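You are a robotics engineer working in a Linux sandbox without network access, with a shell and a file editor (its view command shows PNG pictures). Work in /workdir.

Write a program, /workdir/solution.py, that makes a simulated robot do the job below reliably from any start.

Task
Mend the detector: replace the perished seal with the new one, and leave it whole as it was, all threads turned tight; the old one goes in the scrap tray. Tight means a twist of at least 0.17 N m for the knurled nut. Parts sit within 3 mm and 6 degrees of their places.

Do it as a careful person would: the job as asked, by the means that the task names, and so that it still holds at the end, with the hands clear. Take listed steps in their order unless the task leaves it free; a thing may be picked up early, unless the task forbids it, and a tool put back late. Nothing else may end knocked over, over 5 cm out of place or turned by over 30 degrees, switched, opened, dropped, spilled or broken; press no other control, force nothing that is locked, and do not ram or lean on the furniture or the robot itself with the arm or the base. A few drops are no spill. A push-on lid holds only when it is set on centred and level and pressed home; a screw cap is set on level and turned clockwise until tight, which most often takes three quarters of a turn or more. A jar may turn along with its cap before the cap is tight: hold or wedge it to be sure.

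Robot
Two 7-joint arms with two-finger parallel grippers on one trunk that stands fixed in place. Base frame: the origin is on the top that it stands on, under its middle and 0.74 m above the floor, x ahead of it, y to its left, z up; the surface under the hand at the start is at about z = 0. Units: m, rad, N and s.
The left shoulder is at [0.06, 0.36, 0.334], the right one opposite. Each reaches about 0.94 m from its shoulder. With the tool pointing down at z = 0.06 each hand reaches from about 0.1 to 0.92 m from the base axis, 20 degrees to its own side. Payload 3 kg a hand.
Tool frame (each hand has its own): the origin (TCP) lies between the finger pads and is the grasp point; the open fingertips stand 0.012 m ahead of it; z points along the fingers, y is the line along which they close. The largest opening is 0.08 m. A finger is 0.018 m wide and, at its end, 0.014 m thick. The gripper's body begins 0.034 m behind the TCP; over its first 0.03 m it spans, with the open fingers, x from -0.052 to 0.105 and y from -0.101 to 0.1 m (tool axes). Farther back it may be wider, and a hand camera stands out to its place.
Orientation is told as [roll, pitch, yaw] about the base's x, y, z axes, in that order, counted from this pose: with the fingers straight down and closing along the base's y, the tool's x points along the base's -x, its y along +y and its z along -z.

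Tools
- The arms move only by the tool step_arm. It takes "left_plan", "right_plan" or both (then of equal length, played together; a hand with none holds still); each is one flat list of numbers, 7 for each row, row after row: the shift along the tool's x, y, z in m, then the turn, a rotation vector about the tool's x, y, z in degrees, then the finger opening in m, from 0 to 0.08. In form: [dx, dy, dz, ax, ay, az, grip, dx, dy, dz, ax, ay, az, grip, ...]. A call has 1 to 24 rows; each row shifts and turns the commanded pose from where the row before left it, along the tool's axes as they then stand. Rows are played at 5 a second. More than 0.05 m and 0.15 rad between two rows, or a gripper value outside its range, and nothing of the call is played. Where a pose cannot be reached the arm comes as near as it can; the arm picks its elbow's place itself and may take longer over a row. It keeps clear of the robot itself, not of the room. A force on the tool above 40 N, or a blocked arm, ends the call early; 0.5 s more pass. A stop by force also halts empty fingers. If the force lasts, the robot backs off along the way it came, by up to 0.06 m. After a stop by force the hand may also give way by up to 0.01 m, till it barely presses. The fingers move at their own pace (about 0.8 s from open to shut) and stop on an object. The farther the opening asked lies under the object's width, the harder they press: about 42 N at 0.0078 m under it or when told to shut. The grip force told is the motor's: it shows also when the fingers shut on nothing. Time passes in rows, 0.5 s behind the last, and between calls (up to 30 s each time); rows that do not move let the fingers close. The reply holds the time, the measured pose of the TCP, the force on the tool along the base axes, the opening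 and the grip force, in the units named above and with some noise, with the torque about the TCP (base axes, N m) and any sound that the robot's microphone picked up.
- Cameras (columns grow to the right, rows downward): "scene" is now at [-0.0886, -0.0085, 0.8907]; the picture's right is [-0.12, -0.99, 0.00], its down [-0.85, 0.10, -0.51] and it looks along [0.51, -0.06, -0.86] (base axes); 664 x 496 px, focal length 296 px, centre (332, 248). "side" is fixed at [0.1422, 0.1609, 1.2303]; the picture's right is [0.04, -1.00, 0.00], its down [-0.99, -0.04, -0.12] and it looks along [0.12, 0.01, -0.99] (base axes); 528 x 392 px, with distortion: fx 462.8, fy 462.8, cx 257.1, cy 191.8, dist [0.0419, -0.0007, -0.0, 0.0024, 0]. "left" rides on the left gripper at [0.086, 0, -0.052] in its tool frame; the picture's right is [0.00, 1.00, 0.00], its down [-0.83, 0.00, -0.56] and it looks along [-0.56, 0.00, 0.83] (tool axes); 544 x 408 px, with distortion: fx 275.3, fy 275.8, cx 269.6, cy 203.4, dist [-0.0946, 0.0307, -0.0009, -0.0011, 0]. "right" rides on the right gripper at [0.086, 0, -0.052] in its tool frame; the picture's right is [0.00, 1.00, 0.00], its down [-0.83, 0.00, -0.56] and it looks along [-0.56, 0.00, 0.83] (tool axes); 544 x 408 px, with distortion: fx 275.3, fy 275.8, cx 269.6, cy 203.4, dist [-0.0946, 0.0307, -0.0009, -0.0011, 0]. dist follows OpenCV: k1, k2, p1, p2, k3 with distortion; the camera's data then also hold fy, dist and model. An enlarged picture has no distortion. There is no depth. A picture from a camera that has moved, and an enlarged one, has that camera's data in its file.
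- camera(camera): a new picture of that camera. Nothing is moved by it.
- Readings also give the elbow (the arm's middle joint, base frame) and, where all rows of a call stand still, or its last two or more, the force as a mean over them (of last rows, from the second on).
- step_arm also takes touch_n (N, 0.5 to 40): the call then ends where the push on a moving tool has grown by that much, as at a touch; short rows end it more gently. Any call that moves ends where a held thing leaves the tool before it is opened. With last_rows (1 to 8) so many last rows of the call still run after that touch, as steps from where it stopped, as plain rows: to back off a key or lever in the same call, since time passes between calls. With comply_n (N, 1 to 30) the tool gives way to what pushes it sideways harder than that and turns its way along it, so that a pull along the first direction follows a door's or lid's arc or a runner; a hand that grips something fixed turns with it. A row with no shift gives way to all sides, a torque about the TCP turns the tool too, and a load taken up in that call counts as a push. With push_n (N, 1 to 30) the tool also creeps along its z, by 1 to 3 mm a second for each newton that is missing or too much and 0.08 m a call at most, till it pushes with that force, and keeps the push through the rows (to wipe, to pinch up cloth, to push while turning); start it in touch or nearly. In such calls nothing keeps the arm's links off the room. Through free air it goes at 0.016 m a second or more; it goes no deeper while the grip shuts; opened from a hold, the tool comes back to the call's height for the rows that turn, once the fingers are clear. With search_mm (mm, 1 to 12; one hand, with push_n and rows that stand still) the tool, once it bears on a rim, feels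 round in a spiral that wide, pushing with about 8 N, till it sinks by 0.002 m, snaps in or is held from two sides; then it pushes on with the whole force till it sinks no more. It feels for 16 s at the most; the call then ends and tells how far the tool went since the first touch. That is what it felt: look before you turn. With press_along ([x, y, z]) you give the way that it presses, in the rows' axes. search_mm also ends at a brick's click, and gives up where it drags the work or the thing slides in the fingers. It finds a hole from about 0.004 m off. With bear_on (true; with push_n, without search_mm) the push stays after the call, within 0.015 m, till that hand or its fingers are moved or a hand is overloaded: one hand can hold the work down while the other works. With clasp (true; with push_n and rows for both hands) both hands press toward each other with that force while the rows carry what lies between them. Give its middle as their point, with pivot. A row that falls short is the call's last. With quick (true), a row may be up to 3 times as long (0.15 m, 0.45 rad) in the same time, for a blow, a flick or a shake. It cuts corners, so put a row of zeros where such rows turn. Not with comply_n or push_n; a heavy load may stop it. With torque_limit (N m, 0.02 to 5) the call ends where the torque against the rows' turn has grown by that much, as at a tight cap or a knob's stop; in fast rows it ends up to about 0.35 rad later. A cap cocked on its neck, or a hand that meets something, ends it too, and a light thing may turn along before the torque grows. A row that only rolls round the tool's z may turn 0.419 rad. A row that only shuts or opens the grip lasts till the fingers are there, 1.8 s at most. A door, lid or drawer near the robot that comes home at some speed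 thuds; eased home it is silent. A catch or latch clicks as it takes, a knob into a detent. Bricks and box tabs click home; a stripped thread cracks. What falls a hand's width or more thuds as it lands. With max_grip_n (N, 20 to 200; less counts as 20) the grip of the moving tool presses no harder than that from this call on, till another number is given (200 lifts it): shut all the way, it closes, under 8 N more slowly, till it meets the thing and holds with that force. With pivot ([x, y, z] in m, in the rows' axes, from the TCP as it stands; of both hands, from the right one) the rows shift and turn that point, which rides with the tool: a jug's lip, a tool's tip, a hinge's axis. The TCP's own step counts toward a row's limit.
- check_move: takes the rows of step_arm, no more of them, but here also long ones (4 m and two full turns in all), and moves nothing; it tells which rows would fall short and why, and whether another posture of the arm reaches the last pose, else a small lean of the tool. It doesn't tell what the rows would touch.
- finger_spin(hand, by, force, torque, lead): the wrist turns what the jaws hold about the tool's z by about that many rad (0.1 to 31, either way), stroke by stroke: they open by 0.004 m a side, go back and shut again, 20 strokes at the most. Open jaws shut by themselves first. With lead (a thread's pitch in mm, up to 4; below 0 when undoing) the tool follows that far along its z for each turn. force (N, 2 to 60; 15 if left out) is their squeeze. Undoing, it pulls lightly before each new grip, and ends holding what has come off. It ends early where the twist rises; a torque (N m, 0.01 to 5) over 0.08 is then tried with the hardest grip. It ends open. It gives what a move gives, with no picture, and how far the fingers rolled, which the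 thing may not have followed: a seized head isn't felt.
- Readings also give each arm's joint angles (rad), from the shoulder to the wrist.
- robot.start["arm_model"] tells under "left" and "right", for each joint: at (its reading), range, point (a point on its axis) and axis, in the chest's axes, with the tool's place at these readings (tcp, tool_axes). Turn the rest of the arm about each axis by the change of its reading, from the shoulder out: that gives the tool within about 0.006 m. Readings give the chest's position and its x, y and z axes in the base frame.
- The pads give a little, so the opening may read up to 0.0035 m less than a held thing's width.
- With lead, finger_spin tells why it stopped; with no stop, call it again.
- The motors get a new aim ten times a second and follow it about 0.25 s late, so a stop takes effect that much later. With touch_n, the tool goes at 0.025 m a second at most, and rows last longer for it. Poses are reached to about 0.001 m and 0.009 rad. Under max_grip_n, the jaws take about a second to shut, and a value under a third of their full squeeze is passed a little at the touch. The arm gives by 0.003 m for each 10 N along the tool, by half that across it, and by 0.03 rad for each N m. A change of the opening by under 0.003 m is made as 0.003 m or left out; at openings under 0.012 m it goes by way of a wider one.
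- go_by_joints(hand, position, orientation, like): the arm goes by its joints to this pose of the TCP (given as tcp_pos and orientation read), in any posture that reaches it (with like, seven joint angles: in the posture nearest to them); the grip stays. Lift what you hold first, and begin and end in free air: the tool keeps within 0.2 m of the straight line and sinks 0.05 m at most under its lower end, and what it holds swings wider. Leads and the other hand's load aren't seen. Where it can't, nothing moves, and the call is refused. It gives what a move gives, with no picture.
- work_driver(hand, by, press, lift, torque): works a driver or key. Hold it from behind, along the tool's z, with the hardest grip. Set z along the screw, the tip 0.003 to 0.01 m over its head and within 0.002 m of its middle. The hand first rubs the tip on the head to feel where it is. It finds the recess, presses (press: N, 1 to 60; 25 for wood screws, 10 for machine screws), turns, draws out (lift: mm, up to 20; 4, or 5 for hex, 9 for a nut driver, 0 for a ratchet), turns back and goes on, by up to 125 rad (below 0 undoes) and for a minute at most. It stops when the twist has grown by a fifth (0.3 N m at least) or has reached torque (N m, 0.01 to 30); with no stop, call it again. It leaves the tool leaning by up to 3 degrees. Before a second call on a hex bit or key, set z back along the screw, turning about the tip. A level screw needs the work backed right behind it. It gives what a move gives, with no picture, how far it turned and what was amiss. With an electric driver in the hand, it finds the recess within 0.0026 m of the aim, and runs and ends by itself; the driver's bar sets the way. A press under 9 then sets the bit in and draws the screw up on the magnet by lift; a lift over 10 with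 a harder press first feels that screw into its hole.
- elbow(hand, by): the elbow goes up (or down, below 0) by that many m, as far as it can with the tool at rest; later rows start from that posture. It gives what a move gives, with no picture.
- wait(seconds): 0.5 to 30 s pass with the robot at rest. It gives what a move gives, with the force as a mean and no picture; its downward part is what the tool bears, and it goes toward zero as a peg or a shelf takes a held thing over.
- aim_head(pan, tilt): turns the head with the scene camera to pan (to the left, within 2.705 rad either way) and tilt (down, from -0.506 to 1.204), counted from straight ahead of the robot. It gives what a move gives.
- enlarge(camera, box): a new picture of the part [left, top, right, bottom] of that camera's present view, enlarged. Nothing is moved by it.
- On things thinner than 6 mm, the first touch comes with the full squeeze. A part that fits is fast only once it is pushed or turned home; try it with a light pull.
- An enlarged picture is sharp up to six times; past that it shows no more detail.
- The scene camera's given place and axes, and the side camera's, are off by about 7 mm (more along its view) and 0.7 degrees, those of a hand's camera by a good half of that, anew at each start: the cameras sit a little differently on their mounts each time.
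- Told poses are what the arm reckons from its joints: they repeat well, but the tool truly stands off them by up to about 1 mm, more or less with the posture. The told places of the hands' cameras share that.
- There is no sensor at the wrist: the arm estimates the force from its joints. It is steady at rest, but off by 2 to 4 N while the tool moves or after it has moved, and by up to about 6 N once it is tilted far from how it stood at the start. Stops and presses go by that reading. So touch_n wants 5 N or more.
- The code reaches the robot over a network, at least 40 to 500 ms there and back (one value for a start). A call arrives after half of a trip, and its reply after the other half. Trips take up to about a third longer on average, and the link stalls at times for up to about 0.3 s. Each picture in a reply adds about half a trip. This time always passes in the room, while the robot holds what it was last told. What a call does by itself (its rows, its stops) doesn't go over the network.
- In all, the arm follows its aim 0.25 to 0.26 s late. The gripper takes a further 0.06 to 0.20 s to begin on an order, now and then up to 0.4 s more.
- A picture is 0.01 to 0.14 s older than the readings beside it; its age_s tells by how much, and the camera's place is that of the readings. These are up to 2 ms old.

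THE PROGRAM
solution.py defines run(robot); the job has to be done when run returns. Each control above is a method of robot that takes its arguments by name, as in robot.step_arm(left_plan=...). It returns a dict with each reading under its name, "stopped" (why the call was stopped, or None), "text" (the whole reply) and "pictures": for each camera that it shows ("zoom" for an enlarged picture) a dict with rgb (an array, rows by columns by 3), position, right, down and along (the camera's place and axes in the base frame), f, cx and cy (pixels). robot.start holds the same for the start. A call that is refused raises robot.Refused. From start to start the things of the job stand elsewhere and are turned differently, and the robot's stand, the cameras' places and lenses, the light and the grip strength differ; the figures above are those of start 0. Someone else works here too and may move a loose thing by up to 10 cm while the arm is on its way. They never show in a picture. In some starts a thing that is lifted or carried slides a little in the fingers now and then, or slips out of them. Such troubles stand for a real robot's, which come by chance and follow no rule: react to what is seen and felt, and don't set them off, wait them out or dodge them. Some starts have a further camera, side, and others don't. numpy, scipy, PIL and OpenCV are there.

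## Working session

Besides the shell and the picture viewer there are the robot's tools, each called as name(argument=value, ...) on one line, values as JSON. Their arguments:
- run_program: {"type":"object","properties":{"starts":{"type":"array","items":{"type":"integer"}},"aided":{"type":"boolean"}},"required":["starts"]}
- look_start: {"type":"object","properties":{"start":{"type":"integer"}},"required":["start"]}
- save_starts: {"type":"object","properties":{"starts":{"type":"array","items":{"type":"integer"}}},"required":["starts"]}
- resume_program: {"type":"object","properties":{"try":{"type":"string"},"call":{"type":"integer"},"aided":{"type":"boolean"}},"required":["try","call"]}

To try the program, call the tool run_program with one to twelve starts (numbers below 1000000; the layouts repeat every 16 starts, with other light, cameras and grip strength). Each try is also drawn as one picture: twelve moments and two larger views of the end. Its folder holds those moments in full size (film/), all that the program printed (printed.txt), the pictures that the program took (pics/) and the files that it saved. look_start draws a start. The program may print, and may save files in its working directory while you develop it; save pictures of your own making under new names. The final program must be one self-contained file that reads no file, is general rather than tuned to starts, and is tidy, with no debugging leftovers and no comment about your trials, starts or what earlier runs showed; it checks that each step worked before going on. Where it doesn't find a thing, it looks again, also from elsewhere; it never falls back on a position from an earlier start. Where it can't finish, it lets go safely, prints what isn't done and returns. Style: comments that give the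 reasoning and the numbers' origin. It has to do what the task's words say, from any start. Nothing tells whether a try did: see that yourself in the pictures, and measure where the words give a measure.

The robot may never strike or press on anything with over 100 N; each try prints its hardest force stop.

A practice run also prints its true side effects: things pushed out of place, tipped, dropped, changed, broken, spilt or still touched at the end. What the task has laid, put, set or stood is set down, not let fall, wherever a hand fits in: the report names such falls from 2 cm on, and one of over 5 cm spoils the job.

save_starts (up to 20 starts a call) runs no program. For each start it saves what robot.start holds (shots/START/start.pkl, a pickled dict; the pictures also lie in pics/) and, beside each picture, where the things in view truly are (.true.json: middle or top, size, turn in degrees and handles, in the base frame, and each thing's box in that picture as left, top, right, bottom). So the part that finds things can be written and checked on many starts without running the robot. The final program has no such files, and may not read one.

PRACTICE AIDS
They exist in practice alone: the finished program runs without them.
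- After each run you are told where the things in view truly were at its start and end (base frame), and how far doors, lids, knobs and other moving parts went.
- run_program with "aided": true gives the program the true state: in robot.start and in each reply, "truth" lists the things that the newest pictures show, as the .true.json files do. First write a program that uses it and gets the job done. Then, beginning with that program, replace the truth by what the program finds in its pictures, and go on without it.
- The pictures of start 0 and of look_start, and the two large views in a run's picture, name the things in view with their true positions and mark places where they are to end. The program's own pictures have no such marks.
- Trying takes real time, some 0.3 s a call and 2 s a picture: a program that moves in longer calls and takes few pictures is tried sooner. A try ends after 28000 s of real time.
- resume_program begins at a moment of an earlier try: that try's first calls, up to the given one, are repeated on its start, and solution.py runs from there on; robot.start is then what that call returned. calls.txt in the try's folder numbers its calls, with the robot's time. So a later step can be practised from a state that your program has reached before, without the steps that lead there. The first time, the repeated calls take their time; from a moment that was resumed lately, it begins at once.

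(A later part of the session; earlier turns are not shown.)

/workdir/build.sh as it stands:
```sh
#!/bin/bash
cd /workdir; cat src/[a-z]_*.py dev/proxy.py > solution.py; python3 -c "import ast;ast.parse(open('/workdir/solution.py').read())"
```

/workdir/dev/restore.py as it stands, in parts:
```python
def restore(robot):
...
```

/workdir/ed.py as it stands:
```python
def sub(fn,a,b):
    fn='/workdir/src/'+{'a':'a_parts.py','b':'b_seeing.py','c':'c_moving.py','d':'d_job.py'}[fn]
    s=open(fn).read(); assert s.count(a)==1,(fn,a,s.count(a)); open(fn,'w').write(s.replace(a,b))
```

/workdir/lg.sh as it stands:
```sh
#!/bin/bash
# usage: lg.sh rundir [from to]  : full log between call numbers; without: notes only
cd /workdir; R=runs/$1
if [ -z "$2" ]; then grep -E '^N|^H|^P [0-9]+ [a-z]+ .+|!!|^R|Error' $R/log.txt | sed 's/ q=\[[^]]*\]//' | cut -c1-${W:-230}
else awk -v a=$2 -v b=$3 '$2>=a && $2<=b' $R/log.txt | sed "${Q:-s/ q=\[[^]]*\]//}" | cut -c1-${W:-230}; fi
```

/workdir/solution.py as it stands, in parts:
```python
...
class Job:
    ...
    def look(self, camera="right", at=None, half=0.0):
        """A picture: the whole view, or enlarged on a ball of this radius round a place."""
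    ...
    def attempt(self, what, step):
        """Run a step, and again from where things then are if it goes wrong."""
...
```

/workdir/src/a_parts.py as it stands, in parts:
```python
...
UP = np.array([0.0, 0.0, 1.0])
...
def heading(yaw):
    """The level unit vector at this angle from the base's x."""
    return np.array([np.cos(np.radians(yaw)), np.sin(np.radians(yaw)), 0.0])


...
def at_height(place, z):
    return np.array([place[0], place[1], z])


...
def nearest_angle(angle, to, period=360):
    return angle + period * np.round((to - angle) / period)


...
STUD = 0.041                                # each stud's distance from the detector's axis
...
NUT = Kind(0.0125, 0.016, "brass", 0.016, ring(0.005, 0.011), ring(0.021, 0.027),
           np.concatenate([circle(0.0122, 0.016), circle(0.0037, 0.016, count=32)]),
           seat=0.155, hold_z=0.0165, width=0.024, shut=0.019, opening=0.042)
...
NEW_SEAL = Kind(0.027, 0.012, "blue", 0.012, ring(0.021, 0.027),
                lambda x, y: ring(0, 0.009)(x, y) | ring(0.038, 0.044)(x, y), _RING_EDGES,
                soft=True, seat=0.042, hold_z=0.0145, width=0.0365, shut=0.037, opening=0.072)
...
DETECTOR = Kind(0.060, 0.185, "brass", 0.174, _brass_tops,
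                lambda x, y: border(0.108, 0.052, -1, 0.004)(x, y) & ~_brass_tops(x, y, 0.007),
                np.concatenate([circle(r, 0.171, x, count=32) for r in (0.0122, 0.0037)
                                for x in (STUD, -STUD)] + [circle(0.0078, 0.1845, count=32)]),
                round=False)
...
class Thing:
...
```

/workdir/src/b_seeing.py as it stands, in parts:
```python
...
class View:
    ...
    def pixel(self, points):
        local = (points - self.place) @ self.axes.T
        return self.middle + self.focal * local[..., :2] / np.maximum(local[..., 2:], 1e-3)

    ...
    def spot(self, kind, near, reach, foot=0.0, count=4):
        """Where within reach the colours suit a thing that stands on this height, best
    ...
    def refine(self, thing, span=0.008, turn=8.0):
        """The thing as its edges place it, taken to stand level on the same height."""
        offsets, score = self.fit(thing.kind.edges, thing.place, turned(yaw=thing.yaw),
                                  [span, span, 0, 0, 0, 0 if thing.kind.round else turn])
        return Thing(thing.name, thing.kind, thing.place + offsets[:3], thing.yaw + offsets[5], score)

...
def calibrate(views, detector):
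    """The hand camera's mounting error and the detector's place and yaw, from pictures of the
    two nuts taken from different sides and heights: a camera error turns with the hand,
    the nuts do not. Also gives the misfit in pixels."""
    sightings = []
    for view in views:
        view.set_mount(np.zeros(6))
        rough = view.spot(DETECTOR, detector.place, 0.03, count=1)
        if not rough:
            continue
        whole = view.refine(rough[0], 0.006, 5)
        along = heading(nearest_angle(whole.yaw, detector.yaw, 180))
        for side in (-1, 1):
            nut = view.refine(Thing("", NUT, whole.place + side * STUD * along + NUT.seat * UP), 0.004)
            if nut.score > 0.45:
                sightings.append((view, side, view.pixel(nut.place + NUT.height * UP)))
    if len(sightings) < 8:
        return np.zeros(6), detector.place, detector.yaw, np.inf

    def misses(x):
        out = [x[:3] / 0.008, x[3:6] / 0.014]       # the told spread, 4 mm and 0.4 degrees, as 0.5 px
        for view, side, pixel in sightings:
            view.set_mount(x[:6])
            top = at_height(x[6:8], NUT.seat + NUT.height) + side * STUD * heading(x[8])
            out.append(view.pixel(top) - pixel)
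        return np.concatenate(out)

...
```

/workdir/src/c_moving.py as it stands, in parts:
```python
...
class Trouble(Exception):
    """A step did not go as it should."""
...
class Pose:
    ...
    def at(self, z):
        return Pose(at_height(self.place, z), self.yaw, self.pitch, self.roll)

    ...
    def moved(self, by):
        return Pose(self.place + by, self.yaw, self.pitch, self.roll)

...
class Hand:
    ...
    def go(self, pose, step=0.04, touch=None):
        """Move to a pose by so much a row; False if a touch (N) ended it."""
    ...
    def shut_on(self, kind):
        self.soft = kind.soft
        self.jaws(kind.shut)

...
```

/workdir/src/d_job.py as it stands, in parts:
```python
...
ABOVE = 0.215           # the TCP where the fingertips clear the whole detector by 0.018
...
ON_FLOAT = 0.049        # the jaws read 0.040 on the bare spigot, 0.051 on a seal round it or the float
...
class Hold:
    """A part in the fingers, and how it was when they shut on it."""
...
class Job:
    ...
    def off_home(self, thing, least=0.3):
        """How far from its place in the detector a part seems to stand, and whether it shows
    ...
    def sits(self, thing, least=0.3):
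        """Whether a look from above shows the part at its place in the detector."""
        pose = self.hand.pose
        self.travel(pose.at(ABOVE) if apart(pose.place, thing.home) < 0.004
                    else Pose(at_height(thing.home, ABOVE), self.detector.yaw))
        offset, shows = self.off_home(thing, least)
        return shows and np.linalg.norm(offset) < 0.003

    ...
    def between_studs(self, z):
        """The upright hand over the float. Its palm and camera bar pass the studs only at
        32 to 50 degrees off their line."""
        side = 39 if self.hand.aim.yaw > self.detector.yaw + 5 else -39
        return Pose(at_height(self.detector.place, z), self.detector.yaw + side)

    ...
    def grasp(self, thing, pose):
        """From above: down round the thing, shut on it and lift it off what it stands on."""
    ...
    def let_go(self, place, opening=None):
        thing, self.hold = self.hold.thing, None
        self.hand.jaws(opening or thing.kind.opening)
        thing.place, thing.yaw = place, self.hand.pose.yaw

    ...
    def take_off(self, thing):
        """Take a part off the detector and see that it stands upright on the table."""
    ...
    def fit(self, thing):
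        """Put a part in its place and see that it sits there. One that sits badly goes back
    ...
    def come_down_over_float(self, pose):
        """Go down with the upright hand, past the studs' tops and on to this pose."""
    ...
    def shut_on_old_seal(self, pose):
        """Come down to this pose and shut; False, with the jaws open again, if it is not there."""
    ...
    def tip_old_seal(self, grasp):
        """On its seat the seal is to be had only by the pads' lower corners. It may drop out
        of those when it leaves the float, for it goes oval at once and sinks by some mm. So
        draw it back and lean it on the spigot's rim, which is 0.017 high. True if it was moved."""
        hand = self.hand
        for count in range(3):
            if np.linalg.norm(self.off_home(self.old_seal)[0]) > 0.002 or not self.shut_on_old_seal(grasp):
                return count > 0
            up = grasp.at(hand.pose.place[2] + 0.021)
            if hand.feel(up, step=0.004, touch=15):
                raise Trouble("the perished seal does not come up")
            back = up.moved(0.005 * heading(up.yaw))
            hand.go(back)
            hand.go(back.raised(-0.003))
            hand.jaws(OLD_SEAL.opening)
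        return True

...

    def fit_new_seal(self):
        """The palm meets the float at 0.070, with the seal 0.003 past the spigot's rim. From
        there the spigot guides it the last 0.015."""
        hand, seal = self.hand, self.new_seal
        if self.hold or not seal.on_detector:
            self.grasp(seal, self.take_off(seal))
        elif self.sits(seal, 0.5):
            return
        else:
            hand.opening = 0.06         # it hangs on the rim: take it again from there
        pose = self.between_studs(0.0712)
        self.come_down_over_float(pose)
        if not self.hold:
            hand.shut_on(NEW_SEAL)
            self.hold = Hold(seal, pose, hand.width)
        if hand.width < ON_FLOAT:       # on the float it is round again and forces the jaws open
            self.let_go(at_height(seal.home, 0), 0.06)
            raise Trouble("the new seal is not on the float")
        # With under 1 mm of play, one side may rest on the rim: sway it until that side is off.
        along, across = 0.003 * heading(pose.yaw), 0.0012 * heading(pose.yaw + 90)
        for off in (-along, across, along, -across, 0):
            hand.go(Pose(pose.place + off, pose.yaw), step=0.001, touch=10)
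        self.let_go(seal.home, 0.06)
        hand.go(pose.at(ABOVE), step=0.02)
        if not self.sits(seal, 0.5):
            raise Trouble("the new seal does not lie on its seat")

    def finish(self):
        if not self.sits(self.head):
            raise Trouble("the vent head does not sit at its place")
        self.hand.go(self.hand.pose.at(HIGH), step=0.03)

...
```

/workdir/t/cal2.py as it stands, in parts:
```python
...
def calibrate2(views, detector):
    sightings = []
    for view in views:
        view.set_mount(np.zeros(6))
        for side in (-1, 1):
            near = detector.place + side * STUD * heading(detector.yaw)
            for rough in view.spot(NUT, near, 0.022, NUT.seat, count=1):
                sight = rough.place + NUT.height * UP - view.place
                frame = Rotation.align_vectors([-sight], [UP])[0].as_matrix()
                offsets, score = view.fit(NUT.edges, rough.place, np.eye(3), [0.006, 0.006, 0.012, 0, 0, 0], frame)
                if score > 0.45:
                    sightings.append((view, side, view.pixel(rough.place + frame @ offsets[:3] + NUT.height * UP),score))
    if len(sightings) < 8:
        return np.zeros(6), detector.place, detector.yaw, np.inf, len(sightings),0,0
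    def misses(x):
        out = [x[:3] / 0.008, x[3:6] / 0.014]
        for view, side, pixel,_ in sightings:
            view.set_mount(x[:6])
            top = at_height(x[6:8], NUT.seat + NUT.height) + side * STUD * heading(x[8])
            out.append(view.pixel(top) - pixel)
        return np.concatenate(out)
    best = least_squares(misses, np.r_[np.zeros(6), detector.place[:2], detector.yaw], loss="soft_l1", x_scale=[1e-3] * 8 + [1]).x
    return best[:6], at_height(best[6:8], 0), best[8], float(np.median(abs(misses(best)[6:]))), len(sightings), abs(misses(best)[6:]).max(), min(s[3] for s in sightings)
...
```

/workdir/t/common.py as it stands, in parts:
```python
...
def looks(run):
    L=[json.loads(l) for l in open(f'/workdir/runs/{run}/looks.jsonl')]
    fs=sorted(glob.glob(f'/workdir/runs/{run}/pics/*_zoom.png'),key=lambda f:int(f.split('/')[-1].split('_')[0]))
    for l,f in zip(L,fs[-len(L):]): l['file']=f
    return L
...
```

```bash
cd /workdir && Q='s/xxx//' W=200 ./lg.sh 062_start55 331 352; ./lg.sh 062_start55 | grep -E 'park|STEP|in the way' | head -30; for d in runs/062_start*; do echo -n "$(basename $d) "; grep -E ' park ' $d/log.txt | sed -E 's/.*park ([a-z ]+) \[ *([-0-9.]+) +([-0-9.]+).*/\1 \2 \3/' | awk '{printf "%s(%.0f,%.0f) ", $2,$(NF-1)*1000,$NF*1000}'; echo; done
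```

```text
m 331 t=587.6 5 [135.7 -61.3 260.6] [-0.1 0.1 16.1] F[-1.6 -0.9 0.6] Mz=0.06 w=41.3 gf=0.1    q=[0.57 -0.91 0.78 2.85 0.66 1.13 0.52]
m 332 t=592.5 21 [136.5 -59.5 261.0] [0.0 0.0 -179.0] F[0.7 -0.8 0.7] Mz=0.10 w=41.3 gf=0.1    q=[1.13 -0.69 0.21 2.89 0.17 0.94 -1.97]
m 333 t=594.6 7 [137.0 -59.8 61.4] [0.1 0.1 -179.1] F[-0.4 -1.1 1.1] Mz=0.06 w=41.3 gf=0.1    q=[1.04 0.07 0.22 2.98 -0.19 0.09 -1.70]
m 334 t=595.7 2 [136.9 -59.7 36.2] [0.0 0.0 -179.2] F[-1.1 -0.8 2.3] Mz=0.07 w=41.3 gf=0.0    q=[1.21 0.20 0.00 2.94 -0.38 -0.00 -1.56]
m 335 t=597.2 4 [136.3 -59.7 16.2] [0.0 0.0 -179.2] F[-0.5 -0.7 1.0] Mz=0.16 w=41.3 gf=0.0 {'touch_n': 7}   q=[1.32 0.30 -0.10 2.92 -0.39 -0.08 -1.54]
m 336 t=598.8 1 [136.3 -59.7 16.1] [0.0 0.0 -179.2] F[-0.3 -0.5 1.1] Mz=0.16 w=24.2 gf=23.5    q=[1.32 0.30 -0.10 2.92 -0.39 -0.08 -1.54]
m 337 t=600.9 7 [136.5 -60.0 51.1] [0.0 0.0 -179.2] F[-0.9 -2.0 0.4] Mz=0.00 w=24.2 gf=23.0 {'touch_n': 15}   q=[1.08 0.13 0.14 2.96 -0.33 0.06 -1.60]
m 338 t=602.7 5 [136.7 -61.2 225.0] [0.0 0.0 -179.2] F[-0.2 0.0 0.0] Mz=0.00 w=24.2 gf=23.4    q=[1.02 -0.63 0.35 2.94 0.28 0.82 -2.04]
m 339 t=604.5 6 [236.4 131.2 224.3] [0.3 0.0 144.9] F[0.4 -1.3 0.4] Mz=0.05 w=24.2 gf=23.3    q=[0.75 0.08 0.48 2.28 -0.05 0.79 -1.27]
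m 340 t=605.4 1 [234.5 131.3 215.2] [-0.3 -0.3 145.1] F[0.6 -0.8 -0.1] Mz=0.07 w=24.2 gf=23.3    q=[0.75 0.09 0.48 2.30 -0.06 0.76 -1.26]
P 341 right nut[234 131 207]
H 341 knurled nut [-0.2 0.6 -0.3] tilt 0 w 24.2
N 341 t=605.4 depth knurled nut -0.9681 0.6953
m 342 t=606.8 2 [234.4 131.1 192.9] [-0.3 -0.3 145.1] F[-1.3 -0.1 -0.4] Mz=0.17 w=24.2 gf=23.0    q=[0.75 0.14 0.47 2.31 -0.09 0.70 -1.24]
m 343 t=607.7 1 [234.5 131.3 192.8] [0.1 0.0 145.0] F[0.0 -1.1 -0.6] Mz=0.18 w=24.2 gf=23.6    q=[0.75 0.14 0.47 2.31 -0.10 0.71 -1.23]
m 344 t=608.8 2 [235.1 131.0 184.6] [0.2 0.0 145.0] F[-0.2 -1.4 -0.3] Mz=0.21 w=24.2 gf=23.5 {'touch_n': 7}   q=[0.76 0.16 0.47 2.31 -0.11 0.70 -1.23]
m 345 t=611.1 11 [235.2 130.9 177.3] [0.1 0.0 145.1] F[0.2 -0.7 0.8] Mz=0.19 w=24.2 gf=23.2 {'touch_n': 6} TOUCH  q=[0.76 0.17 0.47 2.31 -0.12 0.68 -1.22]
N 345 t=611.1 above knurled nut 0.0007681
N 345 t=611.1 seated knurled nut [ 0.     -0.0001  0.0008]
m 346 t=613.2 6 [235.0 130.8 177.0] [0.0 -0.3 35.8] F[-0.6 -0.2 -3.8] Mz=0.16 w=24.2 gf=23.3    q=[0.92 0.16 0.30 2.32 -0.08 0.67 0.66]
m 347 t=614.5 1 [235.0 130.9 177.1] [0.0 -0.2 35.3] F[-1.2 -1.0 -0.4] Mz=0.15 w=33.1 gf=0.1    q=[0.92 0.16 0.30 2.32 -0.08 0.67 0.67]
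m 348 t=618.0 14 [235.0 130.9 177.7] [0.0 -0.1 145.3] F[-0.5 -0.6 -0.1] Mz=0.06 w=33.1 gf=0.0    q=[0.72 0.17 0.51 2.32 -0.13 0.68 -1.21]
m 349 t=624.8 24 [235.1 130.6 176.9] [0.0 0.1 145.4] F[-1.3 -1.6 -1.5] Mz=0.03 w=32.8 gf=0.0    q=[0.71 0.18 0.51 2.32 -0.14 0.68 -1.21]
m 350 t=631.9 24 [235.5 131.0 176.1] [-0.1 -0.2 145.4] F[0.4 -1.5 0.1] Mz=-0.02 w=32.8 gf=0.1    q=[0.71 0.18 0.52 2.32 -0.14 0.67 -1.21]
m 351 t=638.6 24 [235.6 131.1 175.6] [-0.3 -0.1 145.3] F[-0.2 -0.9 0.1] Mz=0.13 w=33.1 gf=0.1    q=[0.71 0.18 0.52 2.32 -0.14 0.67 -1.21]
m 352 t=645.3 24 [234.9 130.7 174.8] [-0.3 0.3 145.6] F[-1.0 -0.8 0.3] Mz=0.00 w=33.1 gf=0.2    q=[0.70 0.18 0.52 2.32 -0.15 0.67 -1.20]
N 0 t=0 STEP finding the things
N 22 t=23.2 STEP feeling for the studs
N 49 t=65.7 STEP first nut off
N 74 t=157.6 park knurled nut [ 0.2102 -0.06    0.0165] 108.4
N 84 t=170.0 STEP second nut off
N 110 t=264.0 park knurled nut [ 0.1352 -0.06    0.0165] 180.9
N 118 t=274.9 STEP vent head off
N 129 t=294.5 park vent head [ 0.3852 -0.31    0.013 ] 83.74
N 137 t=305.1 STEP sight tube off
N 151 t=326.6 park sight tube [ 0.5102 -0.21    0.061 ] 63.43
N 159 t=337.0 STEP perished seal into the scrap tray
N 164 t=342.6 in the way new seal
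N 187 t=370.7 park new seal [0.3852 0.04   0.0145] 125.9
N 232 t=446.1 STEP new seal on
N 261 t=485.9 STEP sight tube on
N 282 t=518.1 STEP vent head on
N 303 t=551.4 STEP second nut on
N 322 t=576.5 STEP second nut on
N 359 t=677.0 STEP first nut on
N 393 t=769.8 STEP first nut snug
N 407 t=808.2 STEP second nut snug
N 415 t=824.4 STEP second nut tight
N 430 t=848.4 STEP first nut tight
N 444 t=872.3 STEP last look
062_start42 nut(360,-10) nut(185,90) head(185,190) tube(235,14) 
062_start49 nut(360,40) nut(310,-35) head(460,-60) tube(410,90) 
062_start50 nut(334,115) nut(359,65) head(459,40) tube(359,190) 
062_start51 nut(360,-10) nut(185,90) head(185,190) tube(535,-85) 
062_start52 
062_start53 nut(459,40) nut(384,-35) head(534,-85) tube(209,215) 
062_start54 nut(186,91) nut(461,41) head(186,191) tube(186,16) 
062_start55 nut(210,-60) nut(135,-60) head(385,-310) tube(510,-210) seal(385,40) 
062_start56 nut(160,165) nut(285,40) head(160,40) tube(460,140) 
062_start57 nut(285,90) nut(285,15) head(385,15) tube(335,-85) seal(335,140) 
062_start58 nut(360,-10) nut(185,90) head(185,190) tube(235,15) seal(460,15) 
062_start59 nut(160,165) nut(410,90) head(510,-10) tube(160,90) 
```

```bash
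cd /workdir && cat > /tmp/e.py <<'E'
from ed import sub
sub('b','''        rough = view.spot(DETECTOR, detector.place, 0.03, count=1)
        if not rough:
            continue
        whole = view.refine(rough[0], 0.006, 5)
        along = heading(nearest_angle(whole.yaw, detector.yaw, 180))
        for side in (-1, 1):
            nut = view.refine(Thing("", NUT, whole.place + side * STUD * along + NUT.seat * UP), 0.004)
            if nut.score > 0.45:
                sightings.append((view, side, view.pixel(nut.place + NUT.height * UP)))
''','''        for side in (-1, 1):
            near = detector.place + side * STUD * heading(detector.yaw)
            for nut in view.spot(NUT, near, 0.022, NUT.seat, count=1):
                # The camera is off most along its view, so the nut's distance is left free too.
                top = nut.place + NUT.height * UP
                sight = Rotation.align_vectors([view.place - top], [UP])[0].as_matrix()
                offsets, score = view.fit(NUT.edges, nut.place, np.eye(3), [0.006, 0.006, 0.012, 0, 0, 0], sight)
                if score > 0.45:
                    sightings.append((view, side, view.pixel(top + sight @ offsets[:3])))
''')
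sub('b','''        out = [x[:3] / 0.008, x[3:6] / 0.014]       # the told spread, 4 mm and 0.4 degrees, as 0.5 px
''','''        # The told spread, 4 mm (more along the view) and 0.4 degrees, weighs as 0.5 px.
        out = [x[:3] / [0.008, 0.008, 0.014], x[3:6] / 0.014]
''')
sub('d','''            if np.linalg.norm(self.off_home(self.old_seal)[0]) > 0.002 or not self.shut_on_old_seal(grasp):
''','''            # Seen from here, a leaning seal seems 0.007 off its place.
            if np.linalg.norm(self.off_home(self.old_seal)[0]) > 0.004 or not self.shut_on_old_seal(grasp):
''')
old=open('src/d_job.py').read()
a=old.index('    def fit_new_seal(self):'); b=old.index('    def finish(self):')
new='''    def slip_on_new_seal(self, pose):
        """Bring the new seal down the float, or take it again where it hangs, and let it go
        over the spigot."""
        hand, seal = self.hand, self.new_seal
        self.come_down_over_float(pose)
        if not self.hold:
            hand.shut_on(NEW_SEAL)
            self.hold = Hold(seal, pose, hand.width)
        if hand.width > ON_FLOAT:       # on the float it is round again and forces the jaws open
            # With under 1 mm of play, its near or far side may rest on the rim: sway that off.
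            with contextlib.suppress(Trouble):
                for sway in (-0.003, 0.003, 0):
                    hand.go(pose.moved(sway * heading(pose.yaw)), step=0.001, touch=10)
        self.let_go(seal.home, 0.06)
        hand.go(pose.at(ABOVE), step=0.02)

    def fit_new_seal(self):
        """The palm meets the float at 0.070, with the seal 0.003 past the spigot's rim. From
        there the spigot guides it the last 0.015."""
        seal = self.new_seal
        if self.hold or not seal.on_detector:
            self.grasp(seal, self.take_off(seal))
        pose = self.between_studs(0.0712)
        for _ in range(4):
            if not self.hold:
                if self.sits(seal, 0.5):
                    return
                if not self.off_home(seal, 0)[1]:
                    seal.place = at_height(seal.home, 0)
                    raise Trouble("the new seal is not on the float")
                self.hand.opening = 0.06
            self.slip_on_new_seal(pose)
        raise Trouble("the new seal does not lie on its seat")

'''
open('src/d_job.py','w').write(old[:a]+new+old[b:])
E
python3 /tmp/e.py; cat mk.sh; ls exp | tail -20; cat dev/restore.py | head -40; grep -n "^P\|sits" runs/062_start54/log.txt | sed -n '/218/,+3p' | head; sed -n '250,262p' runs/062_start54/calls.txt
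```

```text
#!/bin/bash
# mk.sh exp/file.py [RUN N]: solution = sources + state of look N + experiment (redefines run) + proxy
cd /workdir
echo > /tmp/state.py
if [ -n "$2" ]; then cd /workdir; python3 - $2 $3 > /tmp/state.py <<'P'
import json,sys
L=list(map(json.loads,open(f'/workdir/runs/{sys.argv[1]}/looks.jsonl')))
l=[l for l in L if l['n']<=int(sys.argv[2]) and l['camera']=='right'][-1]
lf=[t['centre'] for k in L for t in (k['truth'] or []) if t['name']=='leaflet']
sc=[k['shift'] for k in L if k['camera']=='scene']
l.pop('truth'); l['leaflet']=lf[0] if lf else None; l['scene']=sc[-1] if sc else None
exec(open('/workdir/t/job.py').read())
import zlib,base64
try: l['bare']=base64.b64encode(zlib.compress(rebuild(sys.argv[1]).top.bare.tobytes())).decode()
except Exception as e: print('# no map',repr(e))
print('STATE =',l)
P
fi
cat src/[a-z]_*.py /tmp/state.py dev/restore.py $1 dev/proxy.py > solution.py; python3 -c "import ast;ast.parse(open('/workdir/solution.py').read())"
e1.py
e10.py
e11.py
e12.py
e13.py
e2.py
e3.py
e4.py
e5.py
e6.py
e7.py
e8.py
e9.py

def restore(robot):
    s=STATE
    r=robot.camera(camera='right'); pics=dict(r['pictures']); pics.update(robot.camera(camera='scene')['pictures'])
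    w=robot.wait(seconds=0.5)
    robot.start={**robot.start,**w,'pictures':pics}
    job=Job(robot)
    job.mounts['right']=np.array(s['mount']); job.shifts['right']=np.array(s['shift']); job.tables['right']=s['table']
    if s.get('scene'): job.shifts['scene']=np.array(s['scene'])
    th=s['things']; job.set_detector(np.array(th[0][1]),th[0][2])
    job.things=[job.detector,job.head,job.tube,job.old_seal,*job.nuts,job.new_seal,job.tray]
    for t,(n,p,y) in zip(job.things,th): t.place,t.yaw=np.array(p),y
    job.top.bare[:]=True
    if s.get('leaflet'): job.top.bare[np.linalg.norm(job.top.points[...,:2]-np.array(s['leaflet'][:2]),axis=-1)<0.12]=False
    if s.get('bare'):
        import zlib,base64
        job.top.bare=np.frombuffer(zlib.decompress(base64.b64decode(s['bare'])),bool).reshape(job.top.bare.shape).copy()
    job.top.measure(job.things)
    if s['held']:
        t=min([t for t in job.things if t.name==s['held']],key=lambda t:apart(t.place,job.hand.pose.place))
        job.hold=Hold(t,job.hand.pose,job.hand.width); job.hand.opening=t.kind.shut
    job.kept_free=np.array([[9.,9,9]])
    return job
239:P 218 right seal[335 140 53]t6
240:N 218 t=397.8 sits new seal [-0.5099  0.029   0.    ] 0 0.4072 0.6784
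242:P 219 right 
248:P 224 right 
250 449.5 s enlarge
251 449.7 s enlarge
252 449.9 s check_move
253 455.1 s step_arm
254 455.2 s enlarge
255 456.4 s aim_head
256 456.5 s enlarge
257 456.7 s enlarge
258 456.9 s check_move
259 462.2 s step_arm
260 462.3 s enlarge
261 463.5 s aim_head
262 463.6 s enlarge
```

```bash
cd /workdir && grep -n "39[67]\.\|398\." runs/062_start54/calls.txt; cat exp/e13.py | head -30; cat > exp/e14.py <<'E'

def run(robot):
    job=restore(robot)
    job.attempt('new seal on', job.fit_new_seal)
    job.look()
E
./mk.sh exp/e14.py 062_start54 218; grep -n "^STATE" solution.py | cut -c1-900 | sed 's/bare.*//'
```

```text
216:216 396.9 s step_arm
217:217 397.8 s step_arm
218:218 397.9 s enlarge
219:219 398.1 s enlarge
def run(robot):
    job=restore(robot); hand=job.hand; hand.opening=0.068; hand.soft=True
    g=job.sideways_grasp()
    hand.go(g.at(0.075),step=0.002,touch=7)
    for i in range(12):
        job.hold=None; job.look()
        t=[t for t in _TR[0] if t['name']=='perished seal']
        c=np.array(t[0]['centre']) if t else c
        z=c[2]
        note('CYCLE',i,c)
        if z<0.04 or z>0.07: return
        try:
            off=np.zeros(3)
            if i:
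                hand.go(g.at(0.225)); hand.go(job.upright(g)); job.sits(job.old_seal); off,_=job.off_home(job.old_seal)
                note('ALONG seen',off@heading(g.yaw)*1000,'true',(c-job.detector.place)@heading(g.yaw)*1000)
                hand.go(job.upright(g)); hand.go(g.at(0.225)); hand.settle(g.at(0.195))
            hand.feel(g.at(0.075))
            job.draw_old_seal(g,off)
            hand.go(g.at(0.15),step=0.01); job.look()
            note('RESULT',hand.width,hand.grips)
            hand.feel(g.at(0.085))
        except Trouble as t:
            note('RESULT LOST',t)
        with contextlib.suppress(Slipped): hand.jaws(0.068)
        hand.go(g.at(0.125))
1674:STATE = {'n': 218, 'camera': 'right', 'mount': [-0.0003752759989124188, 0.005804178929617813, -0.00055155276994438, -0.004915997245952901, 0.005009416366376446, 0.003579337692449832], 'table': [0.29923462867736816, 0.17887604236602783, 4.342223644256592], 'place': [0.3346, 0.1412, 0.2155], 'angles': [50.82135642810402, -0.11459155902616465, -0.40107045659157625], 'width': 0.0597, 'shift': [-0.0005671443246053065, 0.0004195573245484585, 0.0], 'held': None, 'things': [['detector', [0.3356752320028252, 0.14087710822864166, 0.0], 89.96400619347553], ['vent head', [0.18637113429465751, 0.19046849300355626, 0.0], 31.98392909210645], ['sight tube', [0.18580403538498905, 0.017224324957277045, 0.0], 0.0], ['perished seal', [0.40942491246153917, -0.20047991810081064, 0.004], -21.886987773997447], ['knurled nut', [0.18505826710824883, 0.09095980075330767, 0.0], 0.0], ['knurled nut', [0.4607654
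```

resume_program(try="062_start54", call=218, aided=true)

```text
start 54: the program ran to its end; ended at 422 s after 17 calls; force stops 0; side effects: none; picture: runs/063_start54/film.png
truly, at the start (base frame, m): detector float middle [0.335, 0.14, 0.073], turned -90.0 degrees; seal middle [0.353, -0.003, 0.006], turned -176.0 degrees; sight tube middle [0.335, 0.14, 0.094], turned -90.0 degrees; vent head middle [0.335, 0.14, 0.164], turned -90.0 degrees; knurled nut middle [0.335, 0.181, 0.163], turned -90.0 degrees; knurled nut middle [0.335, 0.099, 0.163], turned -90.0 degrees; perished seal middle [0.335, 0.14, 0.048], turned -90.0 degrees; scrap tray top [0.398, -0.196, 0.004], turned -112.0 degrees; leaflet middle [0.502, 0.358, 0.133], turned -83.0 degrees; scrap tray middle [0.398, -0.196, 0.011], turned -112.0 degrees
truly, at the end (base frame, m): detector float middle [0.335, 0.14, 0.073], turned -90.0 degrees; seal middle [0.335, 0.14, 0.048], turned 154.0 degrees; sight tube middle [0.185, 0.016, 0.04], turned -84.0 degrees; top gasket middle [0.185, 0.016, 0.082], turned -84.0 degrees; vent head middle [0.186, 0.19, 0.021], turned -148.0 degrees; knurled nut middle [0.46, 0.04, 0.008], turned 70.0 degrees; knurled nut middle [0.185, 0.09, 0.008], turned 122.0 degrees; perished seal middle [0.408, -0.2, 0.01], turned -67.0 degrees; scrap tray top [0.398, -0.196, 0.004], turned -112.0 degrees; leaflet middle [0.504, 0.36, 0.133], turned -82.0 degrees; scrap tray middle [0.398, -0.196, 0.011], turned -112.0 degrees
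```

```bash
cd /workdir && ./lg.sh 063_start54 0 30 | cut -c1-170; python3 - <<'E'
import json,glob
for d in sorted(glob.glob('/workdir/runs/0[4-6]*_start*')):
    try: L=list(map(json.loads,open(d+'/looks.jsonl')))
    except: continue
    s=[(l['n'],[round(v*1000,1) for v in t['centre'][:2]]) for l in L for t in (l['truth'] or []) if t['name']=='leaflet']
    ch=[s[0]]+[b for a,b in zip(s,s[1:]) if a[1]!=b[1]] if s else []
    if len(ch)>1: print(d.split('/')[-1],ch, [x[0] for x in s])
E
```

```text
P 1 right float[335 140 73] seal[335 140 53]t6 tube[185 16 40] head[186 190 21]y-148 nut[460 40 8] nut[185 90 8] old[408 -200 10] tray[398 -196 4]y-112 tray[398 -196 11]y
P 2 scene gasket[185 16 82]
m 3 t=399.4 wait [334.4 141.3 215.8] [-0.4 -0.1 50.8] F[-0.4 -0.8 -0.2] Mz=-0.10 w=59.7 gf=0.0 {'seconds': 0.5}  
N 3 t=399.4 STEP new seal on
m 4 t=400.2 1 [334.5 141.3 214.4] [-0.4 -0.1 50.8] F[0.0 -0.3 -0.4] Mz=-0.16 w=59.7 gf=0.1   
P 5 right 
N 5 t=400.2 sits new seal [-0.4597 -0.0871  0.    ] 0 0.3945 0.6801
P 6 right 
N 6 t=400.2 sits new seal [-0.4204 -0.0788  0.    ] 0 0.3872 0.6807
m 7 t=401.4 1 [335.4 141.3 214.6] [-0.4 -0.1 50.8] F[-1.0 0.4 0.4] Mz=-0.21 w=59.7 gf=0.1   
m 8 t=402.5 2 [335.4 141.2 195.0] [0.0 0.2 50.8] F[-0.8 0.7 0.8] Mz=0.01 w=59.7 gf=0.0   
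m 9 t=405.7 13 [335.1 140.7 134.6] [0.0 0.2 50.8] F[-0.9 0.7 0.9] Mz=0.17 w=59.7 gf=0.0 {'touch_n': 7}  
m 10 t=409.7 17 [335.3 140.9 85.2] [0.0 0.2 50.8] F[0.4 0.4 1.0] Mz=-0.02 w=59.7 gf=0.1 {'touch_n': 7}  
m 11 t=411.7 7 [335.4 141.2 71.3] [0.0 0.2 50.8] F[-1.3 0.1 1.0] Mz=0.00 w=59.7 gf=0.1   
m 12 t=417.3 1 [337.1 140.0 70.9] [-0.2 -0.1 51.3] F[3.0 -2.5 1.1] Mz=0.16 w=44.8 gf=32.1   
m 13 t=418.7 1 [337.2 140.0 70.8] [-0.2 -0.1 51.4] F[-0.8 -0.7 1.0] Mz=-0.06 w=60.0 gf=0.2   
m 14 t=420.9 8 [334.2 141.7 215.5] [0.1 0.0 51.1] F[-1.1 -0.2 1.5] Mz=-0.03 w=60.0 gf=0.0   
m 15 t=421.8 1 [334.3 141.8 215.5] [0.1 0.1 51.0] F[-1.0 -0.1 1.2] Mz=-0.04 w=60.0 gf=0.0   
P 16 right seal[335 140 48]
N 16 t=421.8 sits new seal [0.5799 0.0408 0.    ] 0 0.6809 0.6878
P 17 right 
046_start25 [(8, [364.0, 443.0]), (35, [362.0, 443.0])] [8, 21, 35]
062_start54 [(2, [502.0, 358.0]), (194, [504.0, 360.0])] [2, 3, 10, 11, 13, 15, 17, 19, 21, 22, 72, 79, 109, 116, 128, 135, 160, 168, 194, 196, 218, 219, 224, 234, 242, 244, 245, 248, 250, 251, 254, 256, 257, 260, 262, 263, 291, 293, 294, 297, 299, 300, 303, 305, 306, 309, 311, 312, 313, 319, 321, 322, 325, 327, 328, 331, 333, 334, 337, 339, 340, 368, 370, 371, 374, 376, 377, 380, 382, 383, 386, 388, 389, 390, 396, 398, 399, 402, 404, 405, 408, 410, 411, 414, 416, 417, 445, 447, 448, 451, 453, 454, 457, 459, 460, 463, 465, 466, 467]
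```

```bash
cd /workdir && Q='s/xxx//' W=190 ./lg.sh 062_start54 158 195; python3 - <<'E'
import json
L=list(map(json.loads,open('/workdir/runs/062_start54/looks.jsonl')))
print([t for t in L[0]['truth'] if t['name']=='leaflet'])
E
ls runs/062_start54/film
```

```text
m 158 t=310.8 3 [185.8 15.0 225.0] [0.0 -0.2 56.6] F[-0.1 0.1 -0.7] Mz=-0.13 w=71.8 gf=0.0    q=[0.55 -0.38 0.73 2.68 0.36 0.78 -0.01]
m 159 t=312.9 7 [344.2 130.7 224.0] [-0.1 0.1 17.9] F[-0.5 -0.3 -0.6] Mz=-0.21 w=71.8 gf=0.1    q=[0.33 0.25 0.74 2.12 -0.23 0.85 0.89]
P 160 right 
N 160 t=312.9 moved? vent head [0.1864 0.1905 0.    ] [0.2304 0.1905 0.    ] 0.4621929 0
m 162 t=314.8 1 [342.9 131.2 225.5] [-0.1 0.0 17.9] F[-0.5 -0.2 -0.2] Mz=-0.18 w=68.0 gf=0.0    q=[0.33 0.25 0.74 2.12 -0.22 0.85 0.89]
N 162 t=314.8 sideways [0.3431 0.1314 0.0552] -52.04
m 163 t=319.2 19 [343.4 131.0 225.7] [-0.2 73.8 -52.5] F[-0.7 1.7 0.9] Mz=0.32 w=68.0 gf=0.1    q=[-0.17 0.52 0.98 2.21 1.18 0.96 0.74]
m 164 t=320.4 3 [341.8 132.1 195.3] [0.7 74.3 -51.3] F[-1.4 2.6 0.3] Mz=0.46 w=68.0 gf=0.1    q=[-0.13 0.60 0.94 2.19 1.16 0.93 0.69]
m 165 t=321.2 1 [344.1 131.2 194.8] [-0.6 73.8 -52.7] F[-1.1 1.6 -0.2] Mz=0.27 w=68.0 gf=0.0    q=[-0.12 0.60 0.93 2.19 1.15 0.93 0.70]
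m 166 t=322.0 1 [344.0 131.3 194.9] [-0.5 73.8 -52.6] F[-1.1 1.6 -0.3] Mz=0.27 w=68.0 gf=0.0    q=[-0.12 0.60 0.93 2.19 1.15 0.93 0.70]
m 167 t=327.4 24 [343.3 131.0 74.7] [-0.5 73.8 -52.6] F[-2.3 0.4 0.3] Mz=0.17 w=68.0 gf=0.0 {'touch_n': 7}   q=[-0.01 0.90 0.79 2.09 1.08 0.81 0.55]
P 168 right 
N 168 t=327.4 sits perished seal [ 1.5976 -2.0844  0.    ] 0 0.4395 0.5354
m 169 t=328.8 3 [341.6 135.6 74.9] [-0.5 73.8 -43.4] F[-0.5 0.8 0.5] Mz=0.28 w=68.0 gf=0.1    q=[0.06 0.92 0.73 1.99 0.91 0.95 0.64]
m 170 t=331.2 9 [341.2 134.9 56.8] [-0.1 73.9 -43.3] F[-0.9 0.5 1.0] Mz=0.25 w=68.0 gf=0.1 {'touch_n': 7}   q=[0.07 0.96 0.71 1.97 0.90 0.93 0.62]
m 171 t=332.5 1 [341.3 134.9 56.8] [-0.3 73.9 -43.4] F[-0.5 0.6 1.0] Mz=0.22 w=51.3 gf=37.7    q=[0.07 0.96 0.71 1.97 0.90 0.93 0.62]
m 172 t=334.1 5 [342.3 134.9 74.9] [-0.4 73.9 -43.5] F[-0.6 0.8 0.3] Mz=0.25 w=51.3 gf=37.8 {'touch_n': 15}   q=[0.06 0.92 0.73 2.00 0.91 0.95 0.64]
m 173 t=335.5 4 [343.7 131.2 90.5] [-0.1 73.9 -51.9] F[-2.0 0.4 -0.2] Mz=-0.08 w=51.3 gf=38.3 {'touch_n': 15}   q=[-0.02 0.86 0.80 2.10 1.08 0.83 0.57]
m 174 t=338.9 20 [342.5 131.5 120.4] [0.0 73.9 -51.9] F[-1.8 -0.2 -2.0] Mz=-0.01 w=35.7 gf=3.3 {'touch_n': 15} !! stopped in row 16 (right hand): the held thing left the tool; the commanded 
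m 175 t=340.5 5 [342.6 131.3 129.8] [0.0 73.9 -51.9] F[-2.4 0.6 -0.6] Mz=-0.02 w=35.7 gf=2.7 {'touch_n': 15}   q=[-0.05 0.76 0.85 2.15 1.11 0.85 0.61]
m 176 t=343.1 10 [343.5 131.0 225.3] [0.1 73.8 -51.8] F[-1.4 0.3 -1.7] Mz=0.10 w=35.7 gf=3.0    q=[-0.16 0.52 0.97 2.20 1.17 0.97 0.74]
m 178 t=346.3 12 [405.3 -195.4 224.5] [0.1 45.2 -22.6] F[-1.6 1.6 0.9] Mz=0.09 w=35.7 gf=2.9    q=[-0.47 0.07 0.70 2.32 0.40 1.45 0.45]
P 179 right old[403 -195 210]t29
H 179 perished seal [-8.7 -0.5 3.3] tilt 29 w 35.7
m 180 t=348.1 4 [405.3 -194.7 129.4] [-0.2 45.3 -22.6] F[-2.0 0.1 -0.4] Mz=0.15 w=35.7 gf=4.0    q=[-0.47 0.33 0.71 2.36 0.27 1.19 0.49]
P 181 right old[403 -195 115]t29
H 181 perished seal [-8.8 -1.1 3.1] tilt 29 w 35.7
N 181 t=348.1 tray [ 0.398 -0.192  0.   ] (([ 0.4003 -0.1964  0.    ] 67.88 0.9394))
m 183 t=349.4 1 [407.6 -199.5 129.6] [-0.2 45.1 -22.1] F[-2.3 -0.4 -0.6] Mz=0.08 w=35.7 gf=3.2    q=[-0.47 0.33 0.70 2.35 0.26 1.20 0.49]
m 184 t=350.8 4 [407.9 -199.5 60.3] [0.1 44.9 -21.9] F[-1.9 0.3 -1.1] Mz=0.05 w=35.7 gf=3.1    q=[-0.40 0.52 0.62 2.33 0.17 1.04 0.50]
m 185 t=353.4 10 [407.6 -199.4 32.1] [0.1 44.9 -21.9] F[-3.1 -0.4 0.1] Mz=0.02 w=35.7 gf=3.1 {'touch_n': 7}   q=[-0.37 0.60 0.58 2.31 0.13 0.98 0.51]
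m 186 t=354.4 1 [407.5 -199.4 32.0] [0.1 44.9 -21.9] F[-3.1 -0.4 0.2] Mz=0.01 w=57.8 gf=0.0    q=[-0.37 0.60 0.58 2.31 0.13 0.98 0.51]
m 187 t=356.0 5 [407.7 -199.3 130.6] [0.1 44.7 -21.9] F[-1.1 1.0 -1.0] Mz=-0.03 w=57.8 gf=0.0    q=[-0.47 0.32 0.70 2.35 0.26 1.19 0.48]
P 188 right old[408 -200 10]
N 188 t=356.0 in tray (([ 0.4094 -0.2005  0.004 ] 0.8958 1))
m 189 t=357.4 3 [407.6 -199.5 239.6] [0.1 44.6 -21.9] F[-0.7 1.2 -0.3] Mz=-0.04 w=57.8 gf=0.0    q=[-0.51 0.04 0.73 2.31 0.40 1.49 0.44]
m 190 t=361.2 16 [336.4 141.9 239.9] [0.1 0.1 61.1] F[-0.9 -1.2 0.9] Mz=0.02 w=57.8 gf=0.1    q=[0.06 0.35 1.06 2.07 -0.38 0.93 0.26]
N 190 t=361.2 STEP new seal on
m 192 t=362.8 4 [357.3 -0.6 239.7] [0.2 -0.4 80.2] F[-1.4 0.5 -0.6] Mz=-0.11 w=57.8 gf=0.0    q=[-0.23 -0.25 1.11 2.45 0.31 0.82 -0.75]
m 193 t=363.6 1 [357.5 0.1 225.5] [0.1 0.1 80.3] F[-1.4 0.2 1.8] Mz=-0.01 w=57.8 gf=0.0    q=[-0.26 -0.20 1.15 2.46 0.26 0.78 -0.71]
P 194 right 
m 195 t=366.0 6 [356.8 -0.3 56.4] [0.2 0.1 80.3] F[0.3 0.1 1.1] Mz=0.00 w=57.8 gf=0.0    q=[0.06 0.48 0.71 2.44 -0.77 0.44 0.03]
[{'name': 'leaflet', 'centre': [0.502, 0.358, 0.133], 'size': [0.42, 0.193, 0.265], 'yaw': -83.0, 'tilt': 0, 'foot_top_z': [0.0, 0.265]}]
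00_0s.png
01_25s.png
02_57s.png
03_88s.png
04_129s.png
05_161s.png
06_239s.png
07_297s.png
08_410s.png
09_506s.png
10_667s.png
11_702s.png
```

View /workdir/runs/062_start54/film.png

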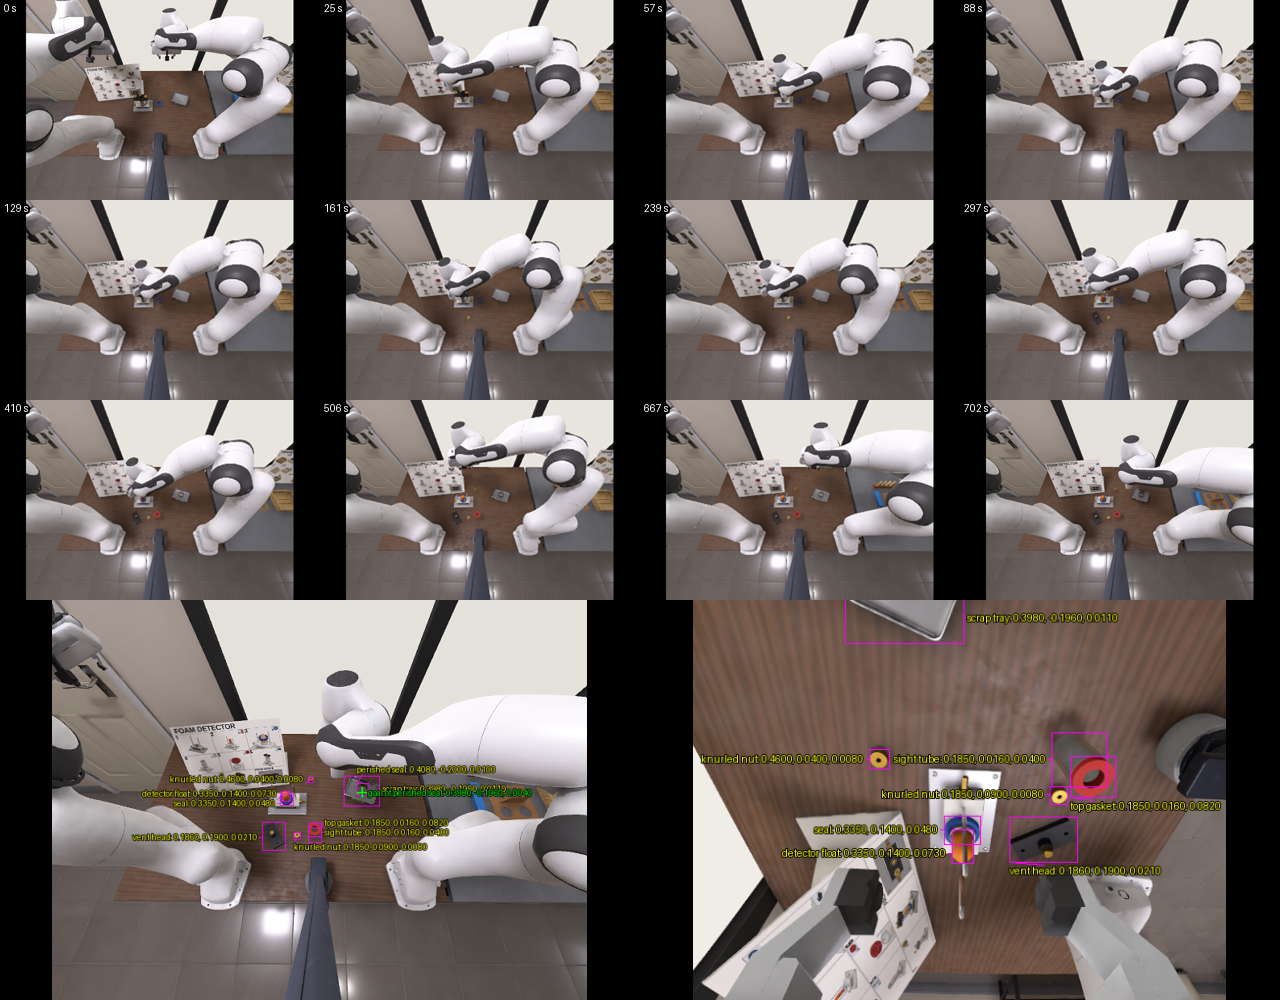

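```bash
cd /workdir && ./build.sh
```

```text
(no output)
```

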